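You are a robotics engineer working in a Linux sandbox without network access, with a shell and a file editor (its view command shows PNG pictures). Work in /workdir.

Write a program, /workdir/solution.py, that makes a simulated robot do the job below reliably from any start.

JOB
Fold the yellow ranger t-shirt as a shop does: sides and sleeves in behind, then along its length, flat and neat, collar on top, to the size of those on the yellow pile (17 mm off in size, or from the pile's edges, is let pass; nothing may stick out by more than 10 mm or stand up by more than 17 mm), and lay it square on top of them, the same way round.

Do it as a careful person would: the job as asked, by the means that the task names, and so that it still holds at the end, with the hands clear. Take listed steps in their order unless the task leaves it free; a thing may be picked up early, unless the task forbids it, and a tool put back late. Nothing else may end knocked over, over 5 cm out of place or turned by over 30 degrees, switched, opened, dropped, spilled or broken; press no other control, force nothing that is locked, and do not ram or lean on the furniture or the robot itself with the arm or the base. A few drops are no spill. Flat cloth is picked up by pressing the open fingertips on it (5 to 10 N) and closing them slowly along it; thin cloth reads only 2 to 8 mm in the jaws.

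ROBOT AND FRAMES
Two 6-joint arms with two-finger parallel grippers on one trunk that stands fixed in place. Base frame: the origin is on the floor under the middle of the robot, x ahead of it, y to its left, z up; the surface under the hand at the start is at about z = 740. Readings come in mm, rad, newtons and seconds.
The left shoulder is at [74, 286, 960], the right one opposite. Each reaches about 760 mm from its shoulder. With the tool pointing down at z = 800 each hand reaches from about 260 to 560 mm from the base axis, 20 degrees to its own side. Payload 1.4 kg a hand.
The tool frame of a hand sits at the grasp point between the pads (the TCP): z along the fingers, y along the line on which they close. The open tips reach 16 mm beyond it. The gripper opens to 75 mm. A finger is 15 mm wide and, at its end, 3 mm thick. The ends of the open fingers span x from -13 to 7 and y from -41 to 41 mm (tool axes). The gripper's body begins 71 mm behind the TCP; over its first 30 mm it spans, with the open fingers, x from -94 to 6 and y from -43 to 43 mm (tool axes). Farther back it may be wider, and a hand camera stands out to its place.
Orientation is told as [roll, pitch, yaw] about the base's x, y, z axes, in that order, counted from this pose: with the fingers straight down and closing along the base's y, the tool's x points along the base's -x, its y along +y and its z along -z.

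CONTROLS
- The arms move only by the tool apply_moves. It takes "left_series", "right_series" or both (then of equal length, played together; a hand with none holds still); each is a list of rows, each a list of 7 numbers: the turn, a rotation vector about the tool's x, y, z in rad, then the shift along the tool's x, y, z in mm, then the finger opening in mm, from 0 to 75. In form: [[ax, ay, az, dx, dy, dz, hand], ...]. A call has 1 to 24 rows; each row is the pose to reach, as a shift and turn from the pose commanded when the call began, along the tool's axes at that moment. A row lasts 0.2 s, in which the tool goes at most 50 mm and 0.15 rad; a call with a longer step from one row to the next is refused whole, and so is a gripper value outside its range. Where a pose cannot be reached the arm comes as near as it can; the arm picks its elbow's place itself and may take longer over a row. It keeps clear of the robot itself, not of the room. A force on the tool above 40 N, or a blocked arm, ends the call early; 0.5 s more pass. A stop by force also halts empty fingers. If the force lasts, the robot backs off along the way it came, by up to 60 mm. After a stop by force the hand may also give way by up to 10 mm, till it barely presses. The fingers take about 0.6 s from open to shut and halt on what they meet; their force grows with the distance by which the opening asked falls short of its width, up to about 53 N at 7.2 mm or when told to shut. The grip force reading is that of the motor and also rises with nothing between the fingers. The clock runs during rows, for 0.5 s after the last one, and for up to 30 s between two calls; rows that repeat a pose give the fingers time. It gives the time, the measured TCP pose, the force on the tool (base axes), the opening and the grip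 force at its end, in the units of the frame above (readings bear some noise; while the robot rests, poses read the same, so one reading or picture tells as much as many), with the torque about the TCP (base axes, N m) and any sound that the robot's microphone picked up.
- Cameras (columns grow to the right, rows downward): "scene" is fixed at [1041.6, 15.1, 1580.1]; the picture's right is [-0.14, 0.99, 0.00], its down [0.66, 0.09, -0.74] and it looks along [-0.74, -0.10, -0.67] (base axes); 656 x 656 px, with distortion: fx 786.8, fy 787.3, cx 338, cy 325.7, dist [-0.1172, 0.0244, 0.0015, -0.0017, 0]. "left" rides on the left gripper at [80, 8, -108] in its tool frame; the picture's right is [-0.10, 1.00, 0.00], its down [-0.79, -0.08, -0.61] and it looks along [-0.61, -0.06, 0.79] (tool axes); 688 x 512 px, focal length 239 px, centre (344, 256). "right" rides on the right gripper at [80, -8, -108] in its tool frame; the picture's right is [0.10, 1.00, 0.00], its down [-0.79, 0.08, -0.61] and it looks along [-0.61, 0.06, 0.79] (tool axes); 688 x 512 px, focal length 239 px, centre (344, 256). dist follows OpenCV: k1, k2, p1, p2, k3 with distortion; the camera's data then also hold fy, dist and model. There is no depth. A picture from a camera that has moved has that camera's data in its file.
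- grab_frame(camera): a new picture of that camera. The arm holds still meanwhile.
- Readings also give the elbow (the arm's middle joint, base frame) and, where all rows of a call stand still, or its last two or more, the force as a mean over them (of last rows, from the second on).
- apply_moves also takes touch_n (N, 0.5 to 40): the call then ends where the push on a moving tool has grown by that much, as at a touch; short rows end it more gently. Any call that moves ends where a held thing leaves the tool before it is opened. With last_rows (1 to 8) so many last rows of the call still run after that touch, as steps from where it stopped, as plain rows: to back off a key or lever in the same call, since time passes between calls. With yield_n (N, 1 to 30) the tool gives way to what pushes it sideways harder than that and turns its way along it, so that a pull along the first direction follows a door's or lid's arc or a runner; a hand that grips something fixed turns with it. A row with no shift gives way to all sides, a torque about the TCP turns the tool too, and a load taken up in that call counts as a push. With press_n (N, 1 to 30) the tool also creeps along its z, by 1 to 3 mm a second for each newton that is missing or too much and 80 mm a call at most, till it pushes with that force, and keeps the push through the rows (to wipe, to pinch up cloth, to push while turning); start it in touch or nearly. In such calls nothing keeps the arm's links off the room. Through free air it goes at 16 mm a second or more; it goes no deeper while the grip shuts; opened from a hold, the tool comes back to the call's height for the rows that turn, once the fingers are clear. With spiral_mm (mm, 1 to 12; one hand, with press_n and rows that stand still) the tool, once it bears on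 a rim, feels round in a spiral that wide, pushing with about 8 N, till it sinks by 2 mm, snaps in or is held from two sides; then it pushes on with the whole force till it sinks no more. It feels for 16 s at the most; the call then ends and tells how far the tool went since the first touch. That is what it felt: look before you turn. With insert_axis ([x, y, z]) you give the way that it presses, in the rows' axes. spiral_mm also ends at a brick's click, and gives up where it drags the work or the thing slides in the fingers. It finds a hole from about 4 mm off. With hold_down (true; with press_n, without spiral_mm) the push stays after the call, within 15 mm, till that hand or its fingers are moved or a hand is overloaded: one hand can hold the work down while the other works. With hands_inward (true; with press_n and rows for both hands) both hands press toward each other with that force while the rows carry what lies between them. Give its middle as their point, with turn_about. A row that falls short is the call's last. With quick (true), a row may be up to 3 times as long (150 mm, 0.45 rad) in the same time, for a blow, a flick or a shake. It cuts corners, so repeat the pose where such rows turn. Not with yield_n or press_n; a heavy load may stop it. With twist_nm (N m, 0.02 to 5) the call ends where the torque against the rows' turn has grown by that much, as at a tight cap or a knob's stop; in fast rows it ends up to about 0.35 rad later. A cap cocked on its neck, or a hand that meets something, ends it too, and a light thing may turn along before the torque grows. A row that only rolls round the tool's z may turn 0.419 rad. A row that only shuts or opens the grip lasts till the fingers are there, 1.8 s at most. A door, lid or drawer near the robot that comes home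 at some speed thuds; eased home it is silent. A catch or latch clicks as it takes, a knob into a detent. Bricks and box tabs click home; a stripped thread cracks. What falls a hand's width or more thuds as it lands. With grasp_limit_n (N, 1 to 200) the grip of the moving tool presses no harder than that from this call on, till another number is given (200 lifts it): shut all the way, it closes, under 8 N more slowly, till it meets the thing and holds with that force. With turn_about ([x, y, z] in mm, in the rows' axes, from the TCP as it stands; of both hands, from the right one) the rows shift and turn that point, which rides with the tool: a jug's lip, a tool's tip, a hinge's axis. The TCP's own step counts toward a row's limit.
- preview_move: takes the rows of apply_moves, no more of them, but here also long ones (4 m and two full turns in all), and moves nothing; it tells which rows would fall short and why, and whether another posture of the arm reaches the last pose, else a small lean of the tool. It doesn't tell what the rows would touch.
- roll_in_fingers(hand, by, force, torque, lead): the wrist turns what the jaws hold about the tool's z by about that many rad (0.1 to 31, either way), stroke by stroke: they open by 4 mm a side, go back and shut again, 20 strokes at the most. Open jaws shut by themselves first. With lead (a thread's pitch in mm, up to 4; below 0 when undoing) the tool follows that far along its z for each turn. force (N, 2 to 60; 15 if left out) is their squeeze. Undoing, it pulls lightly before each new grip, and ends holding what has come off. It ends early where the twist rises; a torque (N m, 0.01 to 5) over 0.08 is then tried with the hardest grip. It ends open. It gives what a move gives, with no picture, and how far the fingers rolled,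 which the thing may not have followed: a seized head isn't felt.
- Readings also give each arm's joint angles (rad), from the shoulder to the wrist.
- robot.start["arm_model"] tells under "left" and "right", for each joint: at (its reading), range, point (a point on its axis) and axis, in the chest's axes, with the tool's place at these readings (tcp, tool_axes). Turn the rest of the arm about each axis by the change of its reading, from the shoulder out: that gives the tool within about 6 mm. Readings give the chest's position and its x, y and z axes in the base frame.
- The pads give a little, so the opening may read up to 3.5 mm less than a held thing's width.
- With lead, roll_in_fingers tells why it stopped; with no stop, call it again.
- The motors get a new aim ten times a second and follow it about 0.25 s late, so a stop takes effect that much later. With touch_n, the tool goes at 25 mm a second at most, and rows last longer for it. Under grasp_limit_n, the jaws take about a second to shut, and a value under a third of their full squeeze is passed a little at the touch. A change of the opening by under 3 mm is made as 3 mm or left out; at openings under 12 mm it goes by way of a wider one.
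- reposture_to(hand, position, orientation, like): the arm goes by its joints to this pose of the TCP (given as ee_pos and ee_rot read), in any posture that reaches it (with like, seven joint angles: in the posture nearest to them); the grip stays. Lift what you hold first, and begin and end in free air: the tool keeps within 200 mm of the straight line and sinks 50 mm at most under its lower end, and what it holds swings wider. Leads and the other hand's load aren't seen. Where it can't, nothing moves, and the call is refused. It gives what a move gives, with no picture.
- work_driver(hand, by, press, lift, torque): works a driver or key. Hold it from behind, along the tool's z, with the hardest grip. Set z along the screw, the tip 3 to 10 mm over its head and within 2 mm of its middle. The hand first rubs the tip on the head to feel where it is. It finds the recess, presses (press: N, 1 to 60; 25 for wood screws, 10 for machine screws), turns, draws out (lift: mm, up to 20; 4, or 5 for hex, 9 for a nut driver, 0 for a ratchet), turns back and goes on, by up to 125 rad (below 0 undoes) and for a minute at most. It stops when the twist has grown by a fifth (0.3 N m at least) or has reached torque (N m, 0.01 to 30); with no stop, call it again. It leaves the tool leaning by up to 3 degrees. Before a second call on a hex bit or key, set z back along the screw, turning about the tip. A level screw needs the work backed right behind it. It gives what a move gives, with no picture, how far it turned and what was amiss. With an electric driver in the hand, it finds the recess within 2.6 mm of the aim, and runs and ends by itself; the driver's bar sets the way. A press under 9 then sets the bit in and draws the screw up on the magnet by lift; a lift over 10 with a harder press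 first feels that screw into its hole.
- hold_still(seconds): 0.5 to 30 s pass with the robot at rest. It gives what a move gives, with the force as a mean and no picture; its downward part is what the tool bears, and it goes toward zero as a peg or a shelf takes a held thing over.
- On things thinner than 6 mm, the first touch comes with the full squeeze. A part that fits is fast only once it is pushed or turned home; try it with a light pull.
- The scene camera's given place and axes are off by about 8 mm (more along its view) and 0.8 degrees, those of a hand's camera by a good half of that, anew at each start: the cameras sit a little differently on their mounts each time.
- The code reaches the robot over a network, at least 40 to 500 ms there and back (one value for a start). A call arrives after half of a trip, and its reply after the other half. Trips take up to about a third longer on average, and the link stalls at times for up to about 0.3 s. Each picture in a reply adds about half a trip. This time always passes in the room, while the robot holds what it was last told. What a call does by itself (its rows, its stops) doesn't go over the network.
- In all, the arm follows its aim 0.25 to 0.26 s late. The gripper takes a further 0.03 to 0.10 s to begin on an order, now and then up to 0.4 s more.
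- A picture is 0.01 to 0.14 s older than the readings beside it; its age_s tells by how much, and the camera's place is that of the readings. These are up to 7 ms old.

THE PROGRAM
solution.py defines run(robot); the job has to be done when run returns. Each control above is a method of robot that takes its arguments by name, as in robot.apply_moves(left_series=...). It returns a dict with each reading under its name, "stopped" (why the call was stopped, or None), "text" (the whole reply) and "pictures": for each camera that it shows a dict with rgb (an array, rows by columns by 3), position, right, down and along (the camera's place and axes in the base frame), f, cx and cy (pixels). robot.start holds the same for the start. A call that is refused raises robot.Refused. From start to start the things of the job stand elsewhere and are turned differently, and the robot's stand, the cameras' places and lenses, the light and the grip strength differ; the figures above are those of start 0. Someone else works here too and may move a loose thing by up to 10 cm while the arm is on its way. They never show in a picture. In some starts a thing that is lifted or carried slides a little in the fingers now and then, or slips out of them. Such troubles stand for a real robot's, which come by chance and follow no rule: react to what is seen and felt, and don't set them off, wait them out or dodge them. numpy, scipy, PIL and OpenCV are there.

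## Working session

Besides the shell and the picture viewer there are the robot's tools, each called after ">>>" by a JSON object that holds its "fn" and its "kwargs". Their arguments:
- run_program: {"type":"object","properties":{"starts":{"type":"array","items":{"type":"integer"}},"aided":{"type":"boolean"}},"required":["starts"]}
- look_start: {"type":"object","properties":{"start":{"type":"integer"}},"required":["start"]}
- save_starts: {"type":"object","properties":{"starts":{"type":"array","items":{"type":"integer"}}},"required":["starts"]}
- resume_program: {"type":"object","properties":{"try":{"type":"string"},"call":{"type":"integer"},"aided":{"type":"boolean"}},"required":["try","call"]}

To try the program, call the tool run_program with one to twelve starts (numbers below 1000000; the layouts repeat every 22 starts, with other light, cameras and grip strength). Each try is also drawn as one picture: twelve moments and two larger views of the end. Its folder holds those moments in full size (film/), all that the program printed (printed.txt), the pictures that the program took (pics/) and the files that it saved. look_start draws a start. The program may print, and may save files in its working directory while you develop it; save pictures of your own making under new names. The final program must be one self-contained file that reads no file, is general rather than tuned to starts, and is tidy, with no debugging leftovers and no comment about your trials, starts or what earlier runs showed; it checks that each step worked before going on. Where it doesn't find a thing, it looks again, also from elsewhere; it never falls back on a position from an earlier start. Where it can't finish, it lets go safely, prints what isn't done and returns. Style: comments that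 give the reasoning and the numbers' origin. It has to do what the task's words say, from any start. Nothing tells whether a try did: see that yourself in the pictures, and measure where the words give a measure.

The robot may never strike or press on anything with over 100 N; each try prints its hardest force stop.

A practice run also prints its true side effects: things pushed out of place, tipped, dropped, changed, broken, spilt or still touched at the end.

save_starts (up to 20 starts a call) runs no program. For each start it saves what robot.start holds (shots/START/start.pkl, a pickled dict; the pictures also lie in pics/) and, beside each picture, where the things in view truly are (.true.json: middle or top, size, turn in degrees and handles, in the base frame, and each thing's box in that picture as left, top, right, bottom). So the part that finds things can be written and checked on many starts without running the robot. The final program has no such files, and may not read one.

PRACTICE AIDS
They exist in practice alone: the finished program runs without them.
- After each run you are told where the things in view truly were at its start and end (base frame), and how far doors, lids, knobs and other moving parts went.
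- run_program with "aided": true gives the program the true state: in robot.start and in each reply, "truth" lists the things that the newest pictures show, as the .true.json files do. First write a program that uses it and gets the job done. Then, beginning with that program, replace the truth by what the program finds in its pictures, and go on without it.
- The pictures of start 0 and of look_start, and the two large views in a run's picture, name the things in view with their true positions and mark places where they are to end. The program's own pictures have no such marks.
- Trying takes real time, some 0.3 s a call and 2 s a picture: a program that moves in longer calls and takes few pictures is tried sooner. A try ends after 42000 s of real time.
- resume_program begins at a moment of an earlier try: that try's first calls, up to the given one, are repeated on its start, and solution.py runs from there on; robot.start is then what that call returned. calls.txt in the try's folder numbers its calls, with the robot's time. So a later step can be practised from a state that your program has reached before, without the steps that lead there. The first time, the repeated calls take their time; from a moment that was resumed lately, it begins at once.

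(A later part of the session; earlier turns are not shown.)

```bash
cd /workdir; ls runs | tail -20; cat dev/lib0.py; cat dev/exp1.py
```

```text
007_start162
007_start184
007_start206
007_start228
007_start30
007_start52
007_start74
007_start8
007_start96
008_start8
009_start10
009_start106
009_start150
009_start172
009_start18
009_start32
009_start40
009_start54
009_start62
009_start84
import os, pickle, re, time
import numpy as np
from scipy.spatial.transform import Rotation as Rot
HANDS=('left','right')
R0=np.diag([-1.,1,-1])
TIP=np.array([-1.,0,16]); Z=np.array([0,0,1.])
rad=np.radians
def rmat(rpy): return Rot.from_euler('xyz',rpy).as_matrix()@R0
def rpy(R): return Rot.from_matrix(R@R0).as_euler('xyz')
def expm(w):
    t=np.linalg.norm(w)
    if t<1e-12: return np.eye(3)
    x,y,z=np.asarray(w)/t; K=np.array([[0,-z,y],[z,0,-x],[-y,x,0]]); return np.eye(3)+np.sin(t)*K+(1-np.cos(t))*K@K
def logm(R): return Rot.from_matrix(R).as_rotvec()
def unit(a): return np.array([np.cos(a),np.sin(a)])
def perp(u): return np.array([-u[1],u[0]])
def ang(u): return np.arctan2(u[1],u[0])
def wrap(a): return (a+np.pi)%(2*np.pi)-np.pi
BASE={'left':np.array([60.,300]),'right':np.array([60.,-300])}
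# key = [x,y,z of the tips, yaw, lean x, lean y]
def pose(k):
    R=expm([k[5],-k[4],0])@expm([0,0,k[3]])@R0
    return k[:3]-R@TIP,R
def joints(h,p,R):
    W=p+R@[-44.1,0,-166.3]; r=W[:2]-BASE[h]; az=ang(r); e=np.r_[unit(az),0]; n=np.array([-e[1],e[0],0]); z=R[:,2]
    d=z-(z@n)*n; d/=np.linalg.norm(d); w=np.array([np.linalg.norm(r)-20-74*(d@e),W[2]-960-74*d[2]]); L=np.linalg.norm(w)
    a,b=264.,252.2
    A=np.arccos(np.clip((a*a+L*L-b*b)/(2*a*L),-1,1)); B=np.arccos(np.clip((a*a+b*b-L*L)/(2*a*b),-1,1))
    q2=np.arctan2(w[0],w[1])-A; q3=np.pi-B+0.240; q4=np.arctan2(d@e,d[2])%(2*np.pi)-q2-q3
    a5=np.cross(n,d); q6=np.arctan2(np.cross(a5,R[:,0])@z,a5@R[:,0])
    return L,np.array([az,q2,q3,q4,np.pi/2+np.arcsin(z@n),q6])
def slack(h,k):
    L,q=joints(h,*pose(k))
    return min((503-L)/200,1.48-abs(q[3]),1.98-abs(q[5]),2.95-q[2],q[1]+1.4)
def key(h,xy,z,yaw,lean=(0,0),level=False,quiet=False):
    """least extra lean that brings the pose into reach; level: lean only about the closing line"""
    k=np.r_[xy,z,yaw,lean].astype(float); out=(k[:2]-BASE[h])/np.linalg.norm(k[:2]-BASE[h])
    if level: f=unit(yaw); out=f*np.sign(f@out)
    best=None
    for t in np.arange(0,0.8 if level else 1.3,0.035):
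        c=k.copy(); c[4:]+=t*out; s=slack(h,c)
        if s>=0: return c
        if best is None or s>best[0]: best=(s,c)
    if not quiet: print('UNREACHABLE',h,np.round(k,2),round(best[0],2))
    return best[1]
class Rig:
    def __init__(s,robot):
        s.robot=robot; s.r=robot.start; s.gap={h:75. for h in HANDS}; s.cmd={h:s.meas(h) for h in HANDS}; s.key={}; s.log=open('log.txt','w'); s.t0=time.time(); s.pics=[]; s.truth=s.r.get('truth')
    def meas(s,h): return np.array(s.r[h+'_ee_pos']),rmat(s.r[h+'_ee_rot'])
    def tip(s,h): p,R=s.meas(h); return p+R@TIP
    def say(s,*a): print('%6.1f w%4d'%(s.r['t'],time.time()-s.t0),*a,file=s.log,flush=True)
    def note(s,what,hs):
        s.say(what,'|',' | '.join('%s tip %s err %s F %s gap %.1f %.0fN'%(h[0],s.tip(h).round(),(s.tip(h)-s.key[h][:3]).round() if h in s.key else '',np.round(s.r[h+'_wrist_force']),s.r[h+'_finger_gap'],s.r[h+'_gripper_force']) for h in hs),(s.r['stopped'] or '')[:90],[l[:150] for l in s.r['text'].split('\n') if 'short' in l or 'sound' in l] or '')
    def jump(s,h,k):
        p,R=pose(k); q=joints(h,p,R)[1]
        try: s.r=s.robot.reposture_to(hand=h,position=p.tolist(),orientation=rpy(R).tolist())
        except s.robot.Refused as e:
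            s.say('REFUSED jump',h,k.round(2),preview(s,h,k)['text'][:200]); return s.go({h:k})
        s.cmd[h]=(p,R); s.key[h]=k.copy(); s.note('jump',[h])
    def play(s,paths,what='play',**kw):
        """paths: hand -> list of (key, gap), one a row"""
        n=len(next(iter(paths.values()))); i=0
        while i<n:
            m=min(24,n-i); args={}
            for h,path in paths.items():
                p0,Ra=s.cmd[h]; rows=[]
                for k,g in path[i:i+m]:
                    p,R=pose(k); rows.append([*logm(Ra.T@R).tolist(),*(Ra.T@(p-p0)).tolist(),float(g)])
                args[h+'_series']=rows
            s.r=s.robot.apply_moves(**args,**kw); done=m
            if s.r['stopped']:
                mm=re.search(r'row (\d+)',s.r['stopped']); done=int(mm.group(1)) if mm else m
            for h,path in paths.items():
                k,g=path[i+done-1]; s.key[h]=k.copy(); s.gap[h]=g; s.cmd[h]=s.meas(h) if s.r['stopped'] else pose(k)
            s.note(what,paths)
            if s.r['stopped']:
                if 'left the tool' not in s.r['stopped']: return False
                # go on from where the hands stand
                for h,path in paths.items():
                    p,R=s.cmd[h]; s.key[h][:3]=p+R@TIP
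                rest={h:[k for k,g in path[i+done-1:]] for h,path in paths.items()}
                return s.go(rest,gap={h:path[-1][1] for h,path in paths.items()},what=what+'+')
            i+=m
        return True
    def go(s,keys,speed=150,gap=None,what='go',hold=0,**kw):
        K={h:np.array([s.key[h]]+(list(k) if np.ndim(k)==2 else [k])) for h,k in keys.items()}
        T=0
        for h,k in K.items():
            P=[pose(x) for x in k]
            T=np.maximum(T,[max(np.linalg.norm(b[0]-a[0])/min(speed*.2,42),np.linalg.norm(logm(a[1].T@b[1]))/0.125,1e-3) for a,b in zip(P,P[1:])])
        T=np.r_[0,np.cumsum(T)]; n=max(1,int(np.ceil(T[-1]))); t=np.r_[np.arange(1,n+1)/n*T[-1],[T[-1]]*hold]
        paths={}
        for h,k in K.items():
            g=s.gap[h] if gap is None else gap[h] if isinstance(gap,dict) else gap
            paths[h]=[(np.array([np.interp(x,T,c) for c in k.T]),g) for x in t]
            w=min(slack(h,k) for k,g in paths[h])
            if w<-0.05: s.say('PATH slack',h,round(w,2))
        return s.play(paths,what,**kw)
    def still(s,gaps,what,**kw):
        s.r=s.robot.apply_moves(**{h+'_series':[[0]*6+[float(g)] for g in gs] for h,gs in gaps.items()},**kw)
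        for h,gs in gaps.items():
            s.gap[h]=gs[-1]
            if s.r['stopped'] or kw: s.cmd[h]=s.meas(h)
        s.note(what,gaps)
    def pinch(s,keys,opening,press=7,steps=5,anchor=None):
        """keys: at the cloth's height; the hands are above them"""
        up=lambda k,d:k+np.r_[0,0,d,0,0,0]
        op=opening if isinstance(opening,dict) else {h:opening for h in keys}
        s.go({h:[up(k,30),up(k,12)] for h,k in keys.items()},gap=op,what='hover')
        fix={h:np.r_[np.clip(up(k,9)[:3]-s.tip(h),-10,10),0,0,0] for h,k in keys.items()}
        s.go({h:up(k,7)+fix[h] for h,k in keys.items()},what='trim')
        s.still({h:[op[h]]*4 for h in keys},'press',press_n=press)
        args={}
        for h in keys:
            a=np.zeros(3) if anchor is None else s.cmd[h][1].T@np.r_[anchor[h],0]
            args[h+'_series']=[[0,0,0,*(a*(op[h]-g)/2).tolist(),float(g)] for g in list(np.linspace(op[h],0,steps+1)[1:])+[0]]
        s.r=s.robot.apply_moves(**args,press_n=press); s.note('shut',keys)
        for h in keys: s.gap[h]=0; s.cmd[h]=s.meas(h)
        if s.r['stopped']: s.still({h:[0,0] for h in keys},'shut2')
        for h in keys: s.key[h][:3]=s.tip(h)
    def shot(s,name,*cams):
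        for c in cams:
            r=s.robot.grab_frame(camera=c); s.pics.append((name,c,r['pictures'][c])); 
            if r.get('truth') and any('ranger' in t['name'] for t in r['truth']): s.truth=r['truth']
        t=s.shirt(); s.say('SHOT',name,'own',t['own_corners'],'neck',t['neck'],'top',t['top_z'],'open',t['lies_open'],'cor',t['corners'])
        pickle.dump(s.pics,open('pics.pkl','wb'))
    def shirt(s): return [t for t in s.truth if 'ranger' in t['name']][0]
START=int(re.search(r'start(\d+)',os.getcwd()).group(1)) if re.search(r'start(\d+)',os.getcwd()) else -1
def run(robot):
    import traceback
    rig=Rig(robot)
    try: main(rig,robot)
    except Exception as e: rig.say(traceback.format_exc()); print('EXC',str(e)[:80])
def preview(rig,h,k):
    p0,Ra=rig.cmd[h]; p,R=pose(k)
    r=rig.robot.preview_move(**{h+'_series':[[*logm(Ra.T@R).tolist(),*(Ra.T@(p-p0)).tolist(),rig.gap[h]]]})
    return r
V=START//22
ZT=743
def frame(rig,flipped=False):
    t=rig.shirt(); oc=np.array(t['own_corners'])[:,:2]; hem=(oc[0]+oc[1])/2; u=np.array(t['neck'][:2])-hem; u/=np.linalg.norm(u)
    return hem,u
def look(rig,name):
    rig.jump('right',key('right',(400,-50),1050,rad(70))); rig.jump('left',key('left',(430,330),1050,rad(-100)))
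    rig.shot(name,'right','left')
def up(k,d): return k+np.r_[0,0,d,0,0,0]
def release(rig,hs,op=25,away=None):
    rig.still({h:[op/2,op,op] for h in hs},'open')
    rig.go({h:[up(rig.key[h],25)+(np.r_[away,0,0,0,0] if away is not None else 0),up(rig.key[h],80)+(np.r_[away,0,0,0,0] if away is not None else 0)] for h in hs},what='rise')
def take(rig,keys,op,**kw):
    for h,k in keys.items(): rig.jump(h,key(h,k[:2],k[2]+70,k[3],k[4:]))
    rig.pinch(keys,op,**kw)
def pair(mid,th,half,z,lean=0):
    u=unit(th); ln=-perp(u)*lean
    return {'left':key('left',mid+u*half,z,th,ln),'right':key('right',mid-u*half,z,th,ln)}
def path(steps): return {h:[s[h] for s in steps] for h in steps[0]}
TH=rad(67); HEM=np.array([385.,-60] if V not in (6,7,10) else [325.,-130]); U=unit(TH); N=perp(U)
def premove(rig):
    hem,u=frame(rig); v=perp(u); th=ang(u); P=lambda a,b:hem+a*u+b*v
    pts={0:{'left':(240,120),'right':(70,-90)},1:{'left':(245,150),'right':(25,-145)},2:{'left':(260,95),'right':(35,0)}}[V]
    rig.jump('left',key('left',(350,330),950,0))
    keys={h:key(h,P(*p),ZT,th,level=True) for h,p in pts.items()}
    if V==0:
        for h,k in keys.items(): rig.jump(h,up(k,70))
        rig.go({h:up(k,8) for h,k in keys.items()}); rig.still({h:[75]*4 for h in keys},'press',press_n=5)
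        for h in keys: rig.key[h][:3]=rig.tip(h)
    else: take(rig,keys,30)
    steps=[]
    for s in np.linspace(.1,1,10):
        t=th+(rad(50)-th)*s; o=hem+([360,-40]-hem)*s
        steps.append({h:key(h,o+unit(t)*a+perp(unit(t))*b,rig.key[h][2] if V==0 else ZT+10,t,level=True) for h,(a,b) in pts.items()})
    rig.go(path(steps),speed=100,**({'press_n':5} if V==0 else {}))
    if V: release(rig,HANDS)
    else: rig.go({h:up(rig.key[h],80) for h in keys})
    look(rig,'turned')
def main(rig,robot):
    if START%22==10: return premove(rig)
    hem,u=frame(rig); v=perp(u); th=ang(u)
    P=lambda a,b:hem+a*u+b*v
    a0,a1={2:(70,320),9:(35,270),8:(60,300)}.get(V,(35,385)); op={1:22,3:40}.get(V,30)
    rig.jump('left',key('left',(350,330),950,0))
    keys={'left':key('left',P(a1,95),ZT,th,level=True),'right':key('right',P(a0,95),ZT,th,level=True)}
    half=(a1-a0)/2; mid=P((a0+a1)/2,95)
    if V==8:
        for h,k in keys.items(): rig.jump(h,up(k,70))
        rig.go({h:up(k,8) for h,k in keys.items()}); rig.still({h:[75]*4 for h in keys},'press',press_n=5)
        end=HEM+U*(a0+a1)/2+N*95+[40,0]
        for h in keys: rig.key[h][:3]=rig.tip(h)
        rig.go(path([pair(mid+(end-mid)*s,th+(TH-th)*s,half,ZT-1) for s in np.linspace(.1,1,10)]),speed=80,press_n=5)
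        rig.go({h:up(rig.key[h],80) for h in keys}); look(rig,'slid'); return
    take(rig,keys,op)
    if V==9:
        end=HEM+U*(a0+a1)/2+N*95+[40,0]
        rig.go(path([pair(mid+(end-mid)*s,th+(TH-th)*s,half,ZT+15) for s in np.linspace(0,1,10)]),speed=100)
        release(rig,HANDS); look(rig,'dragged'); return
    am=(a0+a1)/2
    if V in (6,7,10):
        # fold under, near side first
        end=HEM+U*am+N*80; H=175
        rig.go(path([pair(mid,th,half,ZT+30),pair(mid-v*20,th,half,ZT+H)]+[pair(mid-v*20+(end-N*190-mid+v*20)*s,th+(TH-th)*s,half,ZT+H) for s in (.33,.66,1)]))
        rig.shot('hang','scene')
        rig.go(path([pair(end-N*190+N*20,TH,half,ZT+140),pair(end-N*30,TH,half,ZT+25),pair(end,TH,half,ZT+6)]))
        release(rig,HANDS); look(rig,'U1')
        t=rig.shirt(); oc=np.array(t['own_corners'])[:,:2]; c=oc[np.argmin(oc[:2]@N)]
        hem=c+N*166; keys={'left':key('left',hem+U*a1-N*95,ZT,TH,level=True),'right':key('right',hem+U*a0-N*95,ZT,TH,level=True)}
        keys['left']=key('left',hem+U*a1-N*95,ZT,TH+rad(0),level=False) if slack('left',keys['left'])<0 else keys['left']
        take(rig,keys,30); m=hem+U*am-N*95; far={6:150,7:110,10:170}[V]
        rig.go(path([pair(m+N*15,TH,half,ZT+60),pair(m+N*70,TH,half,ZT+140),pair(m+N*far,TH,half,ZT+155)])); rig.shot('hang2','scene')
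        rig.go(path([pair(m+N*(far-15),TH,half,ZT+125),pair(m+N*60,TH,half,ZT+70),pair(m+N*10,TH,half,ZT+20),pair(m-N*(0 if V==7 else 15),TH,half,ZT+6)]))
        release(rig,HANDS); look(rig,'U2')
        packet=hem+U*215; e=U
        k=key('right',packet,ZT+2,TH+np.pi/2,level=True)
        if slack('right',k)<0: k=key('right',packet,ZT+2,TH-np.pi/2)
        rig.jump('left',key('left',(330,420),950,0)); take(rig,{'right':k},36)
        rig.go({'right':[up(k,60),key('right',packet-U*60,ZT+200,k[3]),key('right',packet-U*150,ZT+290,k[3])]}); rig.shot('T3','scene','left','right')
        return
    # flip with the first side
    kd={2:0.7,3:1.0}.get(V,0.85); L=351-op/2; end=HEM+U*am-N*(95-op/2); hang=end+N*(kd*L+20)
    hang[0]=max(hang[0],235)
    rig.go(path([pair(mid,th,half,ZT+30),pair(mid-v*15,th+(TH-th)*.2,half,ZT+170),pair((mid+hang)/2,th+(TH-th)*.6,half,ZT+300),pair(hang,TH,half,ZT+L+25)]),speed=170)
    rig.shot('hang','scene')
    rig.go(path([pair(hang+(end+N*20-hang)*s,TH,half,ZT+(L+15)*(1-s)+10*s) for s in (.05,.25,.5,.75,1)]+[pair(end,TH,half,ZT+5)]),speed=220 if V==4 else 140)
    release(rig,HANDS); look(rig,'S')
    # second side
    t=rig.shirt(); oc=np.array(t['own_corners'])[:,:2]; c=oc[np.argmax(oc[:2]@N)]; tipc=oc[2+np.argmax(oc[2:]@N)]
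    d=np.array(t['neck'][:2])-c; th=ang(d)+np.arctan2(166,434); u=unit(th); v=perp(u); hem=c-v*166
    rig.say('frame',hem.round(),np.degrees(th),'sleeve',(tipc-hem)@u,(tipc-hem)@v)
    op=30 if V==3 else 36; ins=33 if V==3 else 24
    pts={'right':(22,166-ins),'left':(305,237-ins-3)}
    keys={h:key(h,P(a,b+op/2),ZT,th,level=True) for h,(a,b) in pts.items()}
    take(rig,keys,op,anchor=None if V==1 else {h:-v for h in HANDS})
    rig.shot('pinchB','right','left')
    steps=[]
    for s in np.linspace(0.12,1,8):
        st={}
        for h,(a,b) in pts.items():
            r=b-95; st[h]=key(h,P(a,95+r*np.cos(np.pi*s)-(3 if s==1 else 0)),ZT+9*s+(0.6*r+8)*np.sin(np.pi*s),th)
        steps.append(st)
    rig.go(path(steps),speed=120); release(rig,HANDS,away=-v*8); look(rig,'B')
    # half fold
    t=rig.shirt(); oc=np.array(t['own_corners'])[:,:2]; h0=(oc[0]+oc[1])/2; hem=hem+u*((h0-hem)@u)
    rig.jump('right',key('right',(300,-330),1000,rad(45)))
    yaw=th-np.pi/2
    if V in(4,5):
        k=key('left',P(20,0),ZT,th,level=True); take(rig,{'left':k},70); ins=20; yaw=th
    else:
        k=key('left',P(24-18,0),ZT,yaw,level=True); take(rig,{'left':k},36,anchor={'left':u}); ins=24
    r=215-ins
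    rig.go({'left':[key('left',P(215-r*np.cos(np.pi*s),0),ZT+14*s+0.68*r*np.sin(np.pi*s),yaw) for s in np.linspace(.1,.6,5)]},speed=140); rig.shot('half','right','scene')
    rig.go({'left':[key('left',P(215-r*np.cos(np.pi*s),0),ZT+14*s+0.68*r*np.sin(np.pi*s),yaw) for s in np.linspace(.7,1,4)]},speed=140)
    release(rig,['left'],op=60 if V in (4,5) else 25,away=None if V in (4,5) else u*8); look(rig,'H')
    # transfer
    pile=max([t for t in robot.start['truth'] if 'folded' in t['name']],key=lambda t:t['centre'][2]); pc=np.array(pile['centre'][:2]); pth=rad(pile['yaw']+90); pu=unit(pth)
    rig.jump('left',key('left',(330,420),950,rad(-60)))
    yaw=th+np.pi/2; nose=P(219,0)
    if V in (0,2,4):
        lam=rad(45); c=np.r_[np.cos(lam)*u,np.sin(lam)]; g=46
        K=lambda low,z,g:key('right',low+c[:2]*g/2,z+c[2]*g/2,yaw,u*lam)
        rig.jump('right',K(nose-u*25,ZT+60,g)); rig.go({'right':K(nose-u*25,ZT+8,g)},gap=g); rig.go({'right':K(nose-u*25,ZT-8,g)},touch_n=3)
        z=rig.tip('right')[2]-c[2]*g/2-1
        rig.go({'right':K(nose+u*20,z,g)},speed=80); rig.shot('under','right','left')
        rig.play({'right':[(K(nose+u*20,z,x),x) for x in (38,30,22,14,6,0,0)]},'shut')
    else:
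        k=key('right',nose+u*4,ZT+5,yaw,u*rad(15)); take(rig,{'right':k},50); 
    rig.shot('held','right','left')
    p0=rig.key['right'][:2]
    rig.go({'right':[key('right',p0,ZT+60,yaw,u*rad(30)),key('right',p0-u*20,ZT+200,yaw),key('right',p0-u*120,ZT+310,yaw)]}); rig.shot('hangT','left','scene')
    yaw2=pth-np.pi/2; a=p0-u*120; b=pc+pu*90
    rig.go({'right':[key('right',a+(b-a)*s,ZT+310,yaw+(yaw2-yaw)*s) for s in (.2,.4,.6,.8,1)]}); rig.shot('over','right','scene')
    end=pc-pu*100
    rig.go({'right':[key('right',b+(end+pu*15-b)*s,802+225*(1-s)+22*s,yaw2,pu*rad(45)*s) for s in (.05,.25,.5,.75,1)]+[key('right',end,802+12,yaw2,pu*rad(45))]},speed=120)
    rig.still({'right':[12,24,24]},'open'); k=rig.key['right']
    rig.go({'right':[k+np.r_[-pu*35,10,0,0,0],k+np.r_[-pu*45,100,0,0,0]]})
    rig.jump('right',key('right',pc-pu*10,960,pth)); rig.shot('end','right')
    rig.jump('right',key('right',pc+perp(pu)*120,880,pth-np.pi/2)); rig.shot('end2','right')
```

```bash
cd /workdir; for s in 18 40 32; do echo == $s; ls runs/009_start$s; cat runs/009_start$s/log.txt | cut -c1-260 | head -60; done
```

```text
== 18
calls.txt
film
film.png
log.txt
pics
pics.pkl
printed.txt
solution.py
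   1.4 w   0 jump | l tip [355. 332. 948.] err [ 5.  2. -2.] F [ 4. -0. -0.] gap 75.0 0N  
   3.1 w   2 jump | l tip [560. 140. 818.] err [-2. -1.  5.] F [-12.   4.  -0.] gap 75.0 0N  
   4.5 w   3 jump | r tip [226.  46. 817.] err [-1.  3.  4.] F [-2. -2.  1.] gap 75.0 0N  
   5.9 w   4 hover | l tip [564. 139. 764.] err [ 2. -1.  9.] F [-8.  3.  2.] gap 30.5 0N | r tip [226.  46. 761.] err [-1.  3.  6.] F [-1.  1.  2.] gap 30.5 0N  
   7.0 w   8 trim | l tip [565. 139. 750.] err [ 3. -3. 10.] F [ 8. -4.  1.] gap 30.5 0N | r tip [227.  43. 746.] err [-1.  4.  5.] F [1. 2. 1.] gap 30.5 0N  
   8.8 w  50 press | l tip [564. 139. 742.] err [ 2. -3.  2.] F [-10.   3.   4.] gap 30.5 0N | r tip [227.  43. 744.] err [-0.  4.  3.] F [-1. -1.  6.] gap 30.2 0N  
  16.5 w 281 shut | l tip [571. 138. 741.] err [ 9. -4.  1.] F [-10.   1.   9.] gap 3.1 51N | r tip [227.  45. 742.] err [0. 6. 1.] F [-1. -2. 11.] gap 0.0 26N  
  20.9 w 397 go | l tip [ 333.  383. 1074.] err [  5.   1. -30.] F [3. 2. 4.] gap 3.1 51N | r tip [ 190.   63. 1074.] err [ -1.   2. -30.] F [ 1. -1. -4.] gap 0.0 26N  
  20.9 w 406 SHOT hang own [[229.0, 349.0, 742.0], [446.0, 248.0, 742.0], [368.0, 411.0, 754.0], [295.0, 401.0, 930.0]] neck [361.0, 449.0, 1015.0] top 1092.0 open 0.22 cor [[446.0, 248.0, 742.0], [379.0, 474.0, 967.0], [379.0, 474.0, 967.0], [211.0, 276.0, 74
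  25.8 w 528 go | l tip [613. 274. 742.] err [ 4. 10. -6.] F [-13.   1.   8.] gap 3.1 51N | r tip [462. -59. 742.] err [-11.  -0.  -6.] F [-14.  -6.   5.] gap 0.0 26N  
  32.3 w 729 open | l tip [623. 269. 744.] err [14.  6. -4.] F [-1.  1.  7.] gap 24.9 0N | r tip [458. -58. 743.] err [-15.   1.  -5.] F [-9. -1.  4.] gap 24.4 0N  
  33.9 w 786 rise | l tip [603. 268. 779.] err [ -6.   5. -49.] F [-1.  0. -3.] gap 24.9 0N | r tip [469. -59. 798.] err [ -3.  -0. -30.] F [ 3.  2. -1.] gap 24.6 0N  
  35.4 w 790 jump | r tip [ 406.  -45. 1054.] err [6. 5. 4.] F [3. 4. 3.] gap 24.6 0N  
  37.6 w 792 jump | l tip [ 436.  330. 1048.] err [ 6. -0. -2.] F [3. 0. 1.] gap 24.9 0N  
  37.6 w 797 SHOT S own [[271.0, 334.0, 751.0], [516.0, 248.0, 741.0], [348.0, 395.0, 742.0], [485.0, 340.0, 762.0]] neck [571.0, 355.0, 742.0] top 796.0 open 0.33 cor [[604.0, 253.0, 749.0], [626.0, 339.0, 742.0], [271.0, 334.0, 751.0], [282.0, 245.0, 745.0]]
  37.6 w 797 frame [341. 183.] 24.935449638834534 sleeve 95.53973009898675 188.85081995493294
  37.6 w 797 REFUSED jump right [2.9348e+02 3.3783e+02 8.1300e+02 4.4000e-01 7.9000e-01 5.9000e-01] right hand would fall short: row 1 (row 1: the arm would meet the robot's body; short by 63.0 mm and 0.14 rad; no clear posture reaches the last pose from here;
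  43.8 w 800 go | r tip [311. 284. 847.] err [ 17. -54.  34.] F [ -2. -13.  -0.] gap 24.6 0N  ["right hand out of reach, approached as far as the arm can: row 15 (row 15: the arm would meet the robot's body; short by 32.0 mm and 0.07 rad)"]
  45.5 w 802 jump | l tip [517. 521. 815.] err [-5.  2.  2.] F [-9. -4.  1.] gap 24.9 0N  
  45.5 w 802 PATH slack right -0.27
  47.2 w 804 hover | r tip [311. 285. 847.] err [ 17. -53.  92.] F [-1. -4.  1.] gap 35.8 0N | l tip [518. 521. 801.] err [-4.  2. 46.] F [-8. -3. -1.] gap 36.1 0N  ["right hand out of reach, approached as far as the arm can: row 1 (row 1: the arm would meet t
  47.2 w 804 PATH slack right -0.31
  48.3 w 805 trim | r tip [311. 285. 847.] err [ 27. -63. 107.] F [-1. -4.  0.] gap 35.8 0N | l tip [525. 521. 792.] err [ 0.  5. 52.] F [-1.  1.  2.] gap 36.1 0N  ["right hand out of reach, approached as far as the arm can: row 1 (row 1: the arm would meet th
  50.1 w 806 press | r tip [315. 293. 842.] err [ 32. -55. 102.] F [ -4. -14.  -1.] gap 35.8 0N | l tip [524. 520. 775.] err [-1.  4. 35.] F [-12.  -5.   1.] gap 36.1 0N  
  52.2 w 808 shut | r tip [327. 277. 820.] err [ 44. -71.  80.] F [-2. -2. -0.] gap 0.0 36N | l tip [534. 505. 768.] err [  9. -12.  28.] F [-7. -3.  0.] gap 0.0 39N  
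  52.2 w 811 SHOT pinchB own [[271.0, 334.0, 751.0], [516.0, 248.0, 741.0], [348.0, 395.0, 742.0], [485.0, 340.0, 762.0]] neck [571.0, 355.0, 742.0] top 796.0 open 0.33 cor [[604.0, 253.0, 749.0], [626.0, 339.0, 742.0], [271.0, 334.0, 751.0], [282.0, 245.0, 74
  52.2 w 811 Traceback (most recent call last):
  File "solution.py", line 132, in run
    try: main(rig,robot)
         ~~~~^^^^^^^^^^^
  File "solution.py", line 239, in main
    rig.go(path(steps),speed=120); release(rig,HANDS,away=-v*8); look(rig,'B')
    ~~~~~~^^^^^^^^^^^^^^^^^^^^^^^
  File "solution.py", line 98, in go
    return s.play(paths,what,**kw)
           ~~~~~~^^^^^^^^^^^^^^^^^
  File "solution.py", line 70, in play
    s.r=s.robot.apply_moves(**args,**kw); done=m
        ~~~~~~~~~~~~~~~~~~~^^^^^^^^^^^^^
           ~~~~~~~~~~~~^^
Refused: row 1 steps farther than a row can; nothing moved

== 40
calls.txt
film
film.png
log.txt
pics
pics.pkl
printed.txt
solution.py
   1.3 w   0 jump | l tip [356. 332. 948.] err [ 6.  2. -2.] F [ 4. -0.  1.] gap 75.0 0N  
   2.8 w   2 jump | l tip [559. 140. 817.] err [-4. -0.  4.] F [-11.   4.   0.] gap 75.0 0N  
   4.2 w   3 jump | r tip [223.  42. 817.] err [-4. -1.  4.] F [-2. -1.  0.] gap 75.0 0N  
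   5.9 w   4 hover | l tip [564. 137. 762.] err [ 1. -3.  7.] F [-4.  1.  1.] gap 22.2 0N | r tip [226.  46. 761.] err [-1.  3.  6.] F [-1. -1.  2.] gap 21.5 0N  
   6.8 w   7 trim | l tip [564. 138. 751.] err [ 2. -5. 11.] F [-8.  2.  2.] gap 22.2 0N | r tip [227.  43. 746.] err [-1.  3.  6.] F [-0.  1.  2.] gap 21.5 0N  
   8.3 w  44 press | l tip [562. 139. 742.] err [ 1. -4.  2.] F [-6.  1.  3.] gap 22.2 0N | r tip [227.  43. 744.] err [-1.  3.  3.] F [-2. -1.  7.] gap 21.5 0N  
  12.0 w 140 shut | l tip [571. 137. 741.] err [ 9. -6.  1.] F [-8.  1. 10.] gap 2.5 52N | r tip [227.  44. 742.] err [-1.  4.  2.] F [-0. -3. 10.] gap 0.0 40N  
  16.2 w 256 go | l tip [ 334.  386. 1083.] err [  6.   4. -25.] F [4. 0. 4.] gap 2.2 52N | r tip [ 189.   60. 1079.] err [ -3.  -1. -29.] F [-1. -4. -5.] gap 0.0 40N  
  16.2 w 264 SHOT hang own [[236.0, 375.0, 742.0], [425.0, 250.0, 742.0], [321.0, 411.0, 757.0], [298.0, 387.0, 939.0]] neck [353.0, 452.0, 1015.0] top 1089.0 open 0.21 cor [[425.0, 250.0, 742.0], [443.0, 370.0, 775.0], [289.0, 434.0, 960.0], [217.0, 296.0, 75
  21.0 w 385 go | l tip [616. 274. 744.] err [ 3. 12. -4.] F [-1.  2.  5.] gap 2.2 51N | r tip [470. -60. 742.] err [-6.  0. -6.] F [-8. -4.  3.] gap 0.0 40N  
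  22.9 w 451 open | l tip [623. 271. 744.] err [10. 10. -4.] F [-2.  1.  6.] gap 25.2 0N | r tip [462. -57. 743.] err [-14.   3.  -5.] F [-2.  2.  4.] gap 24.2 0N  
  24.3 w 500 rise | l tip [606. 270. 781.] err [ -7.   9. -47.] F [-9.  0. -3.] gap 25.2 0N | r tip [474. -61. 805.] err [ -2.   0. -23.] F [-5. -3. -1.] gap 24.8 0N  
  25.7 w 503 jump | r tip [ 403.  -45. 1054.] err [3. 5. 4.] F [-6. -5. -6.] gap 24.8 0N  
  27.7 w 505 jump | l tip [ 434.  330. 1047.] err [ 4.  0. -3.] F [6. 0. 3.] gap 25.2 0N  
  27.7 w 508 SHOT S own [[279.0, 346.0, 742.0], [482.0, 261.0, 741.0], [330.0, 385.0, 741.0], [470.0, 304.0, 763.0]] neck [566.0, 356.0, 742.0] top 790.0 open 0.32 cor [[598.0, 248.0, 752.0], [621.0, 342.0, 743.0], [317.0, 382.0, 742.0], [273.0, 248.0, 750.0]]
  27.7 w 508 frame [344. 193.] 22.92683801383289 sleeve 62.163815406392054 182.05179286310457
  27.7 w 509 REFUSED jump right [3.0160e+02 3.4904e+02 8.1300e+02 4.0000e-01 8.3000e-01 6.3000e-01] right hand would fall short: row 1 (row 1: the arm would meet the robot's body; short by 48.0 mm and 0.105 rad; no clear posture reaches the last pose from here
  32.8 w 512 go | r tip [314. 302. 845.] err [ 13. -48.  32.] F [-0.  0.  1.] gap 24.8 0N  ["right hand out of reach, approached as far as the arm can: row 15 (row 15: the arm would meet the robot's body; short by 24.0 mm and 0.052 rad)"]
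  34.3 w 513 jump | l tip [532. 524. 815.] err [-4.  2.  2.] F [-11.  -6.  -1.] gap 25.2 0N  
  34.3 w 513 PATH slack right -0.35
  35.9 w 515 hover | r tip [314. 304. 844.] err [ 13. -45.  89.] F [-2. -7. -1.] gap 35.8 0N | l tip [535. 525. 808.] err [-1.  3. 53.] F [-5. -1.  1.] gap 36.2 0N  ["right hand out of reach, approached as far as the arm can: row 1 (row 1: the arm would meet t
  35.9 w 515 PATH slack right -0.39
  36.8 w 515 trim | r tip [314. 304. 844.] err [ 23. -55. 104.] F [-1. -6.  1.] gap 35.8 0N | l tip [538. 523. 796.] err [ 1.  4. 56.] F [7. 4. 1.] gap 36.2 0N  ["right hand out of reach, approached as far as the arm can: row 1 (row 1: the arm would meet the r
  38.4 w 517 press | r tip [319. 312. 838.] err [ 28. -47.  98.] F [ -2. -10.   0.] gap 35.8 0N | l tip [539. 523. 784.] err [ 2.  4. 44.] F [-1. -0.  1.] gap 36.2 0N  
  41.3 w 519 shut | r tip [331. 321. 827.] err [ 40. -38.  87.] F [ -6. -16.   2.] gap 0.0 36N | l tip [542. 524. 764.] err [ 5.  6. 24.] F [-11.  -5.   1.] gap 0.0 36N  
  41.3 w 523 SHOT pinchB own [[279.0, 346.0, 742.0], [482.0, 261.0, 741.0], [330.0, 385.0, 741.0], [470.0, 304.0, 763.0]] neck [566.0, 356.0, 742.0] top 790.0 open 0.32 cor [[598.0, 248.0, 752.0], [621.0, 342.0, 743.0], [317.0, 382.0, 742.0], [273.0, 248.0, 75
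  41.3 w 523 PATH slack right -0.21
  41.3 w 523 Traceback (most recent call last):
  File "solution.py", line 132, in run
    try: main(rig,robot)
         ~~~~^^^^^^^^^^^
  File "solution.py", line 239, in main
    rig.go(path(steps),speed=120); release(rig,HANDS,away=-v*8); look(rig,'B')
    ~~~~~~^^^^^^^^^^^^^^^^^^^^^^^
  File "solution.py", line 98, in go
    return s.play(paths,what,**kw)
           ~~~~~~^^^^^^^^^^^^^^^^^
  File "solution.py", line 70, in play
    s.r=s.robot.apply_moves(**args,**kw); done=m
        ~~~~~~~~~~~~~~~~~~~^^^^^^^^^^^^^
           ~~~~~~~~~~~~^^
Refused: row 1 steps farther than a row can; nothing moved

== 32
calls.txt
film
film.png
log.txt
pics
pics.pkl
printed.txt
solution.py
   1.2 w   1 jump | l tip [354. 329. 947.] err [ 4. -1. -3.] F [ 1.  1. -1.] gap 75.0 0N  
   2.6 w   2 jump | l tip [574.  30. 815.] err [-5. -4.  2.] F [-11.   7.  -1.] gap 75.0 0N  
   3.6 w   3 jump | r tip [ 314. -216.  818.] err [4. 1. 5.] F [ 3. -1.  2.] gap 75.0 0N  
   5.0 w   4 hover | l tip [581.  29. 766.] err [ 2. -5. 11.] F [ 2. -2.  2.] gap 30.4 0N | r tip [ 313. -217.  759.] err [2. 0. 4.] F [-1. -0.  2.] gap 30.1 0N  
   5.8 w  14 trim | l tip [580.  33. 751.] err [ 3. -6. 11.] F [ 8. -6.  4.] gap 30.4 0N | r tip [ 311. -217.  747.] err [3. 1. 4.] F [-1. -0.  2.] gap 30.1 0N  
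   7.1 w  48 press | l tip [583.  32. 750.] err [ 6. -7. 10.] F [-9.  4.  5.] gap 30.4 0N | r tip [ 311. -217.  742.] err [ 3.  1. -2.] F [-1. -2.  9.] gap 30.0 0N  
  15.1 w 328 shut | l tip [607.  16. 750.] err [ 29. -23.  10.] F [-4.  1. 10.] gap 2.5 52N | r tip [ 313. -212.  741.] err [ 4.  5. -2.] F [-3. -1. 10.] gap 0.0 38N  
  15.1 w 328 PATH slack left -0.1
  15.9 w 354 go | l tip [618.  10. 766.] err [ 216. -234.   13.] F [-0. -2.  8.] gap 2.5 52N | r tip [ 312. -213.  741.] err [-175.  -99.  -12.] F [-5. -1.  8.] gap 0.0 38N  ['left hand out of reach, approached as far as the arm can: row 1 (row 1: the arm is s
  22.0 w 558 open | l tip [609.  14. 751.] err [ 207. -230.   -2.] F [-1. -2.  7.] gap 24.4 0N | r tip [ 312. -218.  742.] err [-175. -104.  -11.] F [-2. -1.  7.] gap 24.8 0N  
  23.2 w 589 rise | l tip [557.  46. 775.] err [ 155. -198.  -58.] F [12. -6. -1.] gap 24.8 0N | r tip [ 312. -217.  808.] err [-175. -103.  -25.] F [ 3. -1. -2.] gap 24.8 0N  
  24.7 w 601 jump | r tip [ 400.  -50. 1051.] err [-0. -0.  1.] F [-4. -5. -4.] gap 24.8 0N  
  26.2 w 605 jump | l tip [ 433.  330. 1048.] err [ 3. -0. -2.] F [ 4. -1.  2.] gap 24.8 0N  
  26.2 w 608 SHOT turned own [[370.0, 82.0, 742.0], [287.0, -225.0, 744.0], [606.0, -373.0, 742.0], [689.0, 123.0, 742.0]] neck [737.0, -140.0, 742.0] top 758.0 open 0.99 cor [[606.0, -373.0, 742.0], [689.0, 123.0, 742.0], [370.0, 82.0, 742.0], [287.0, -225.0,
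```

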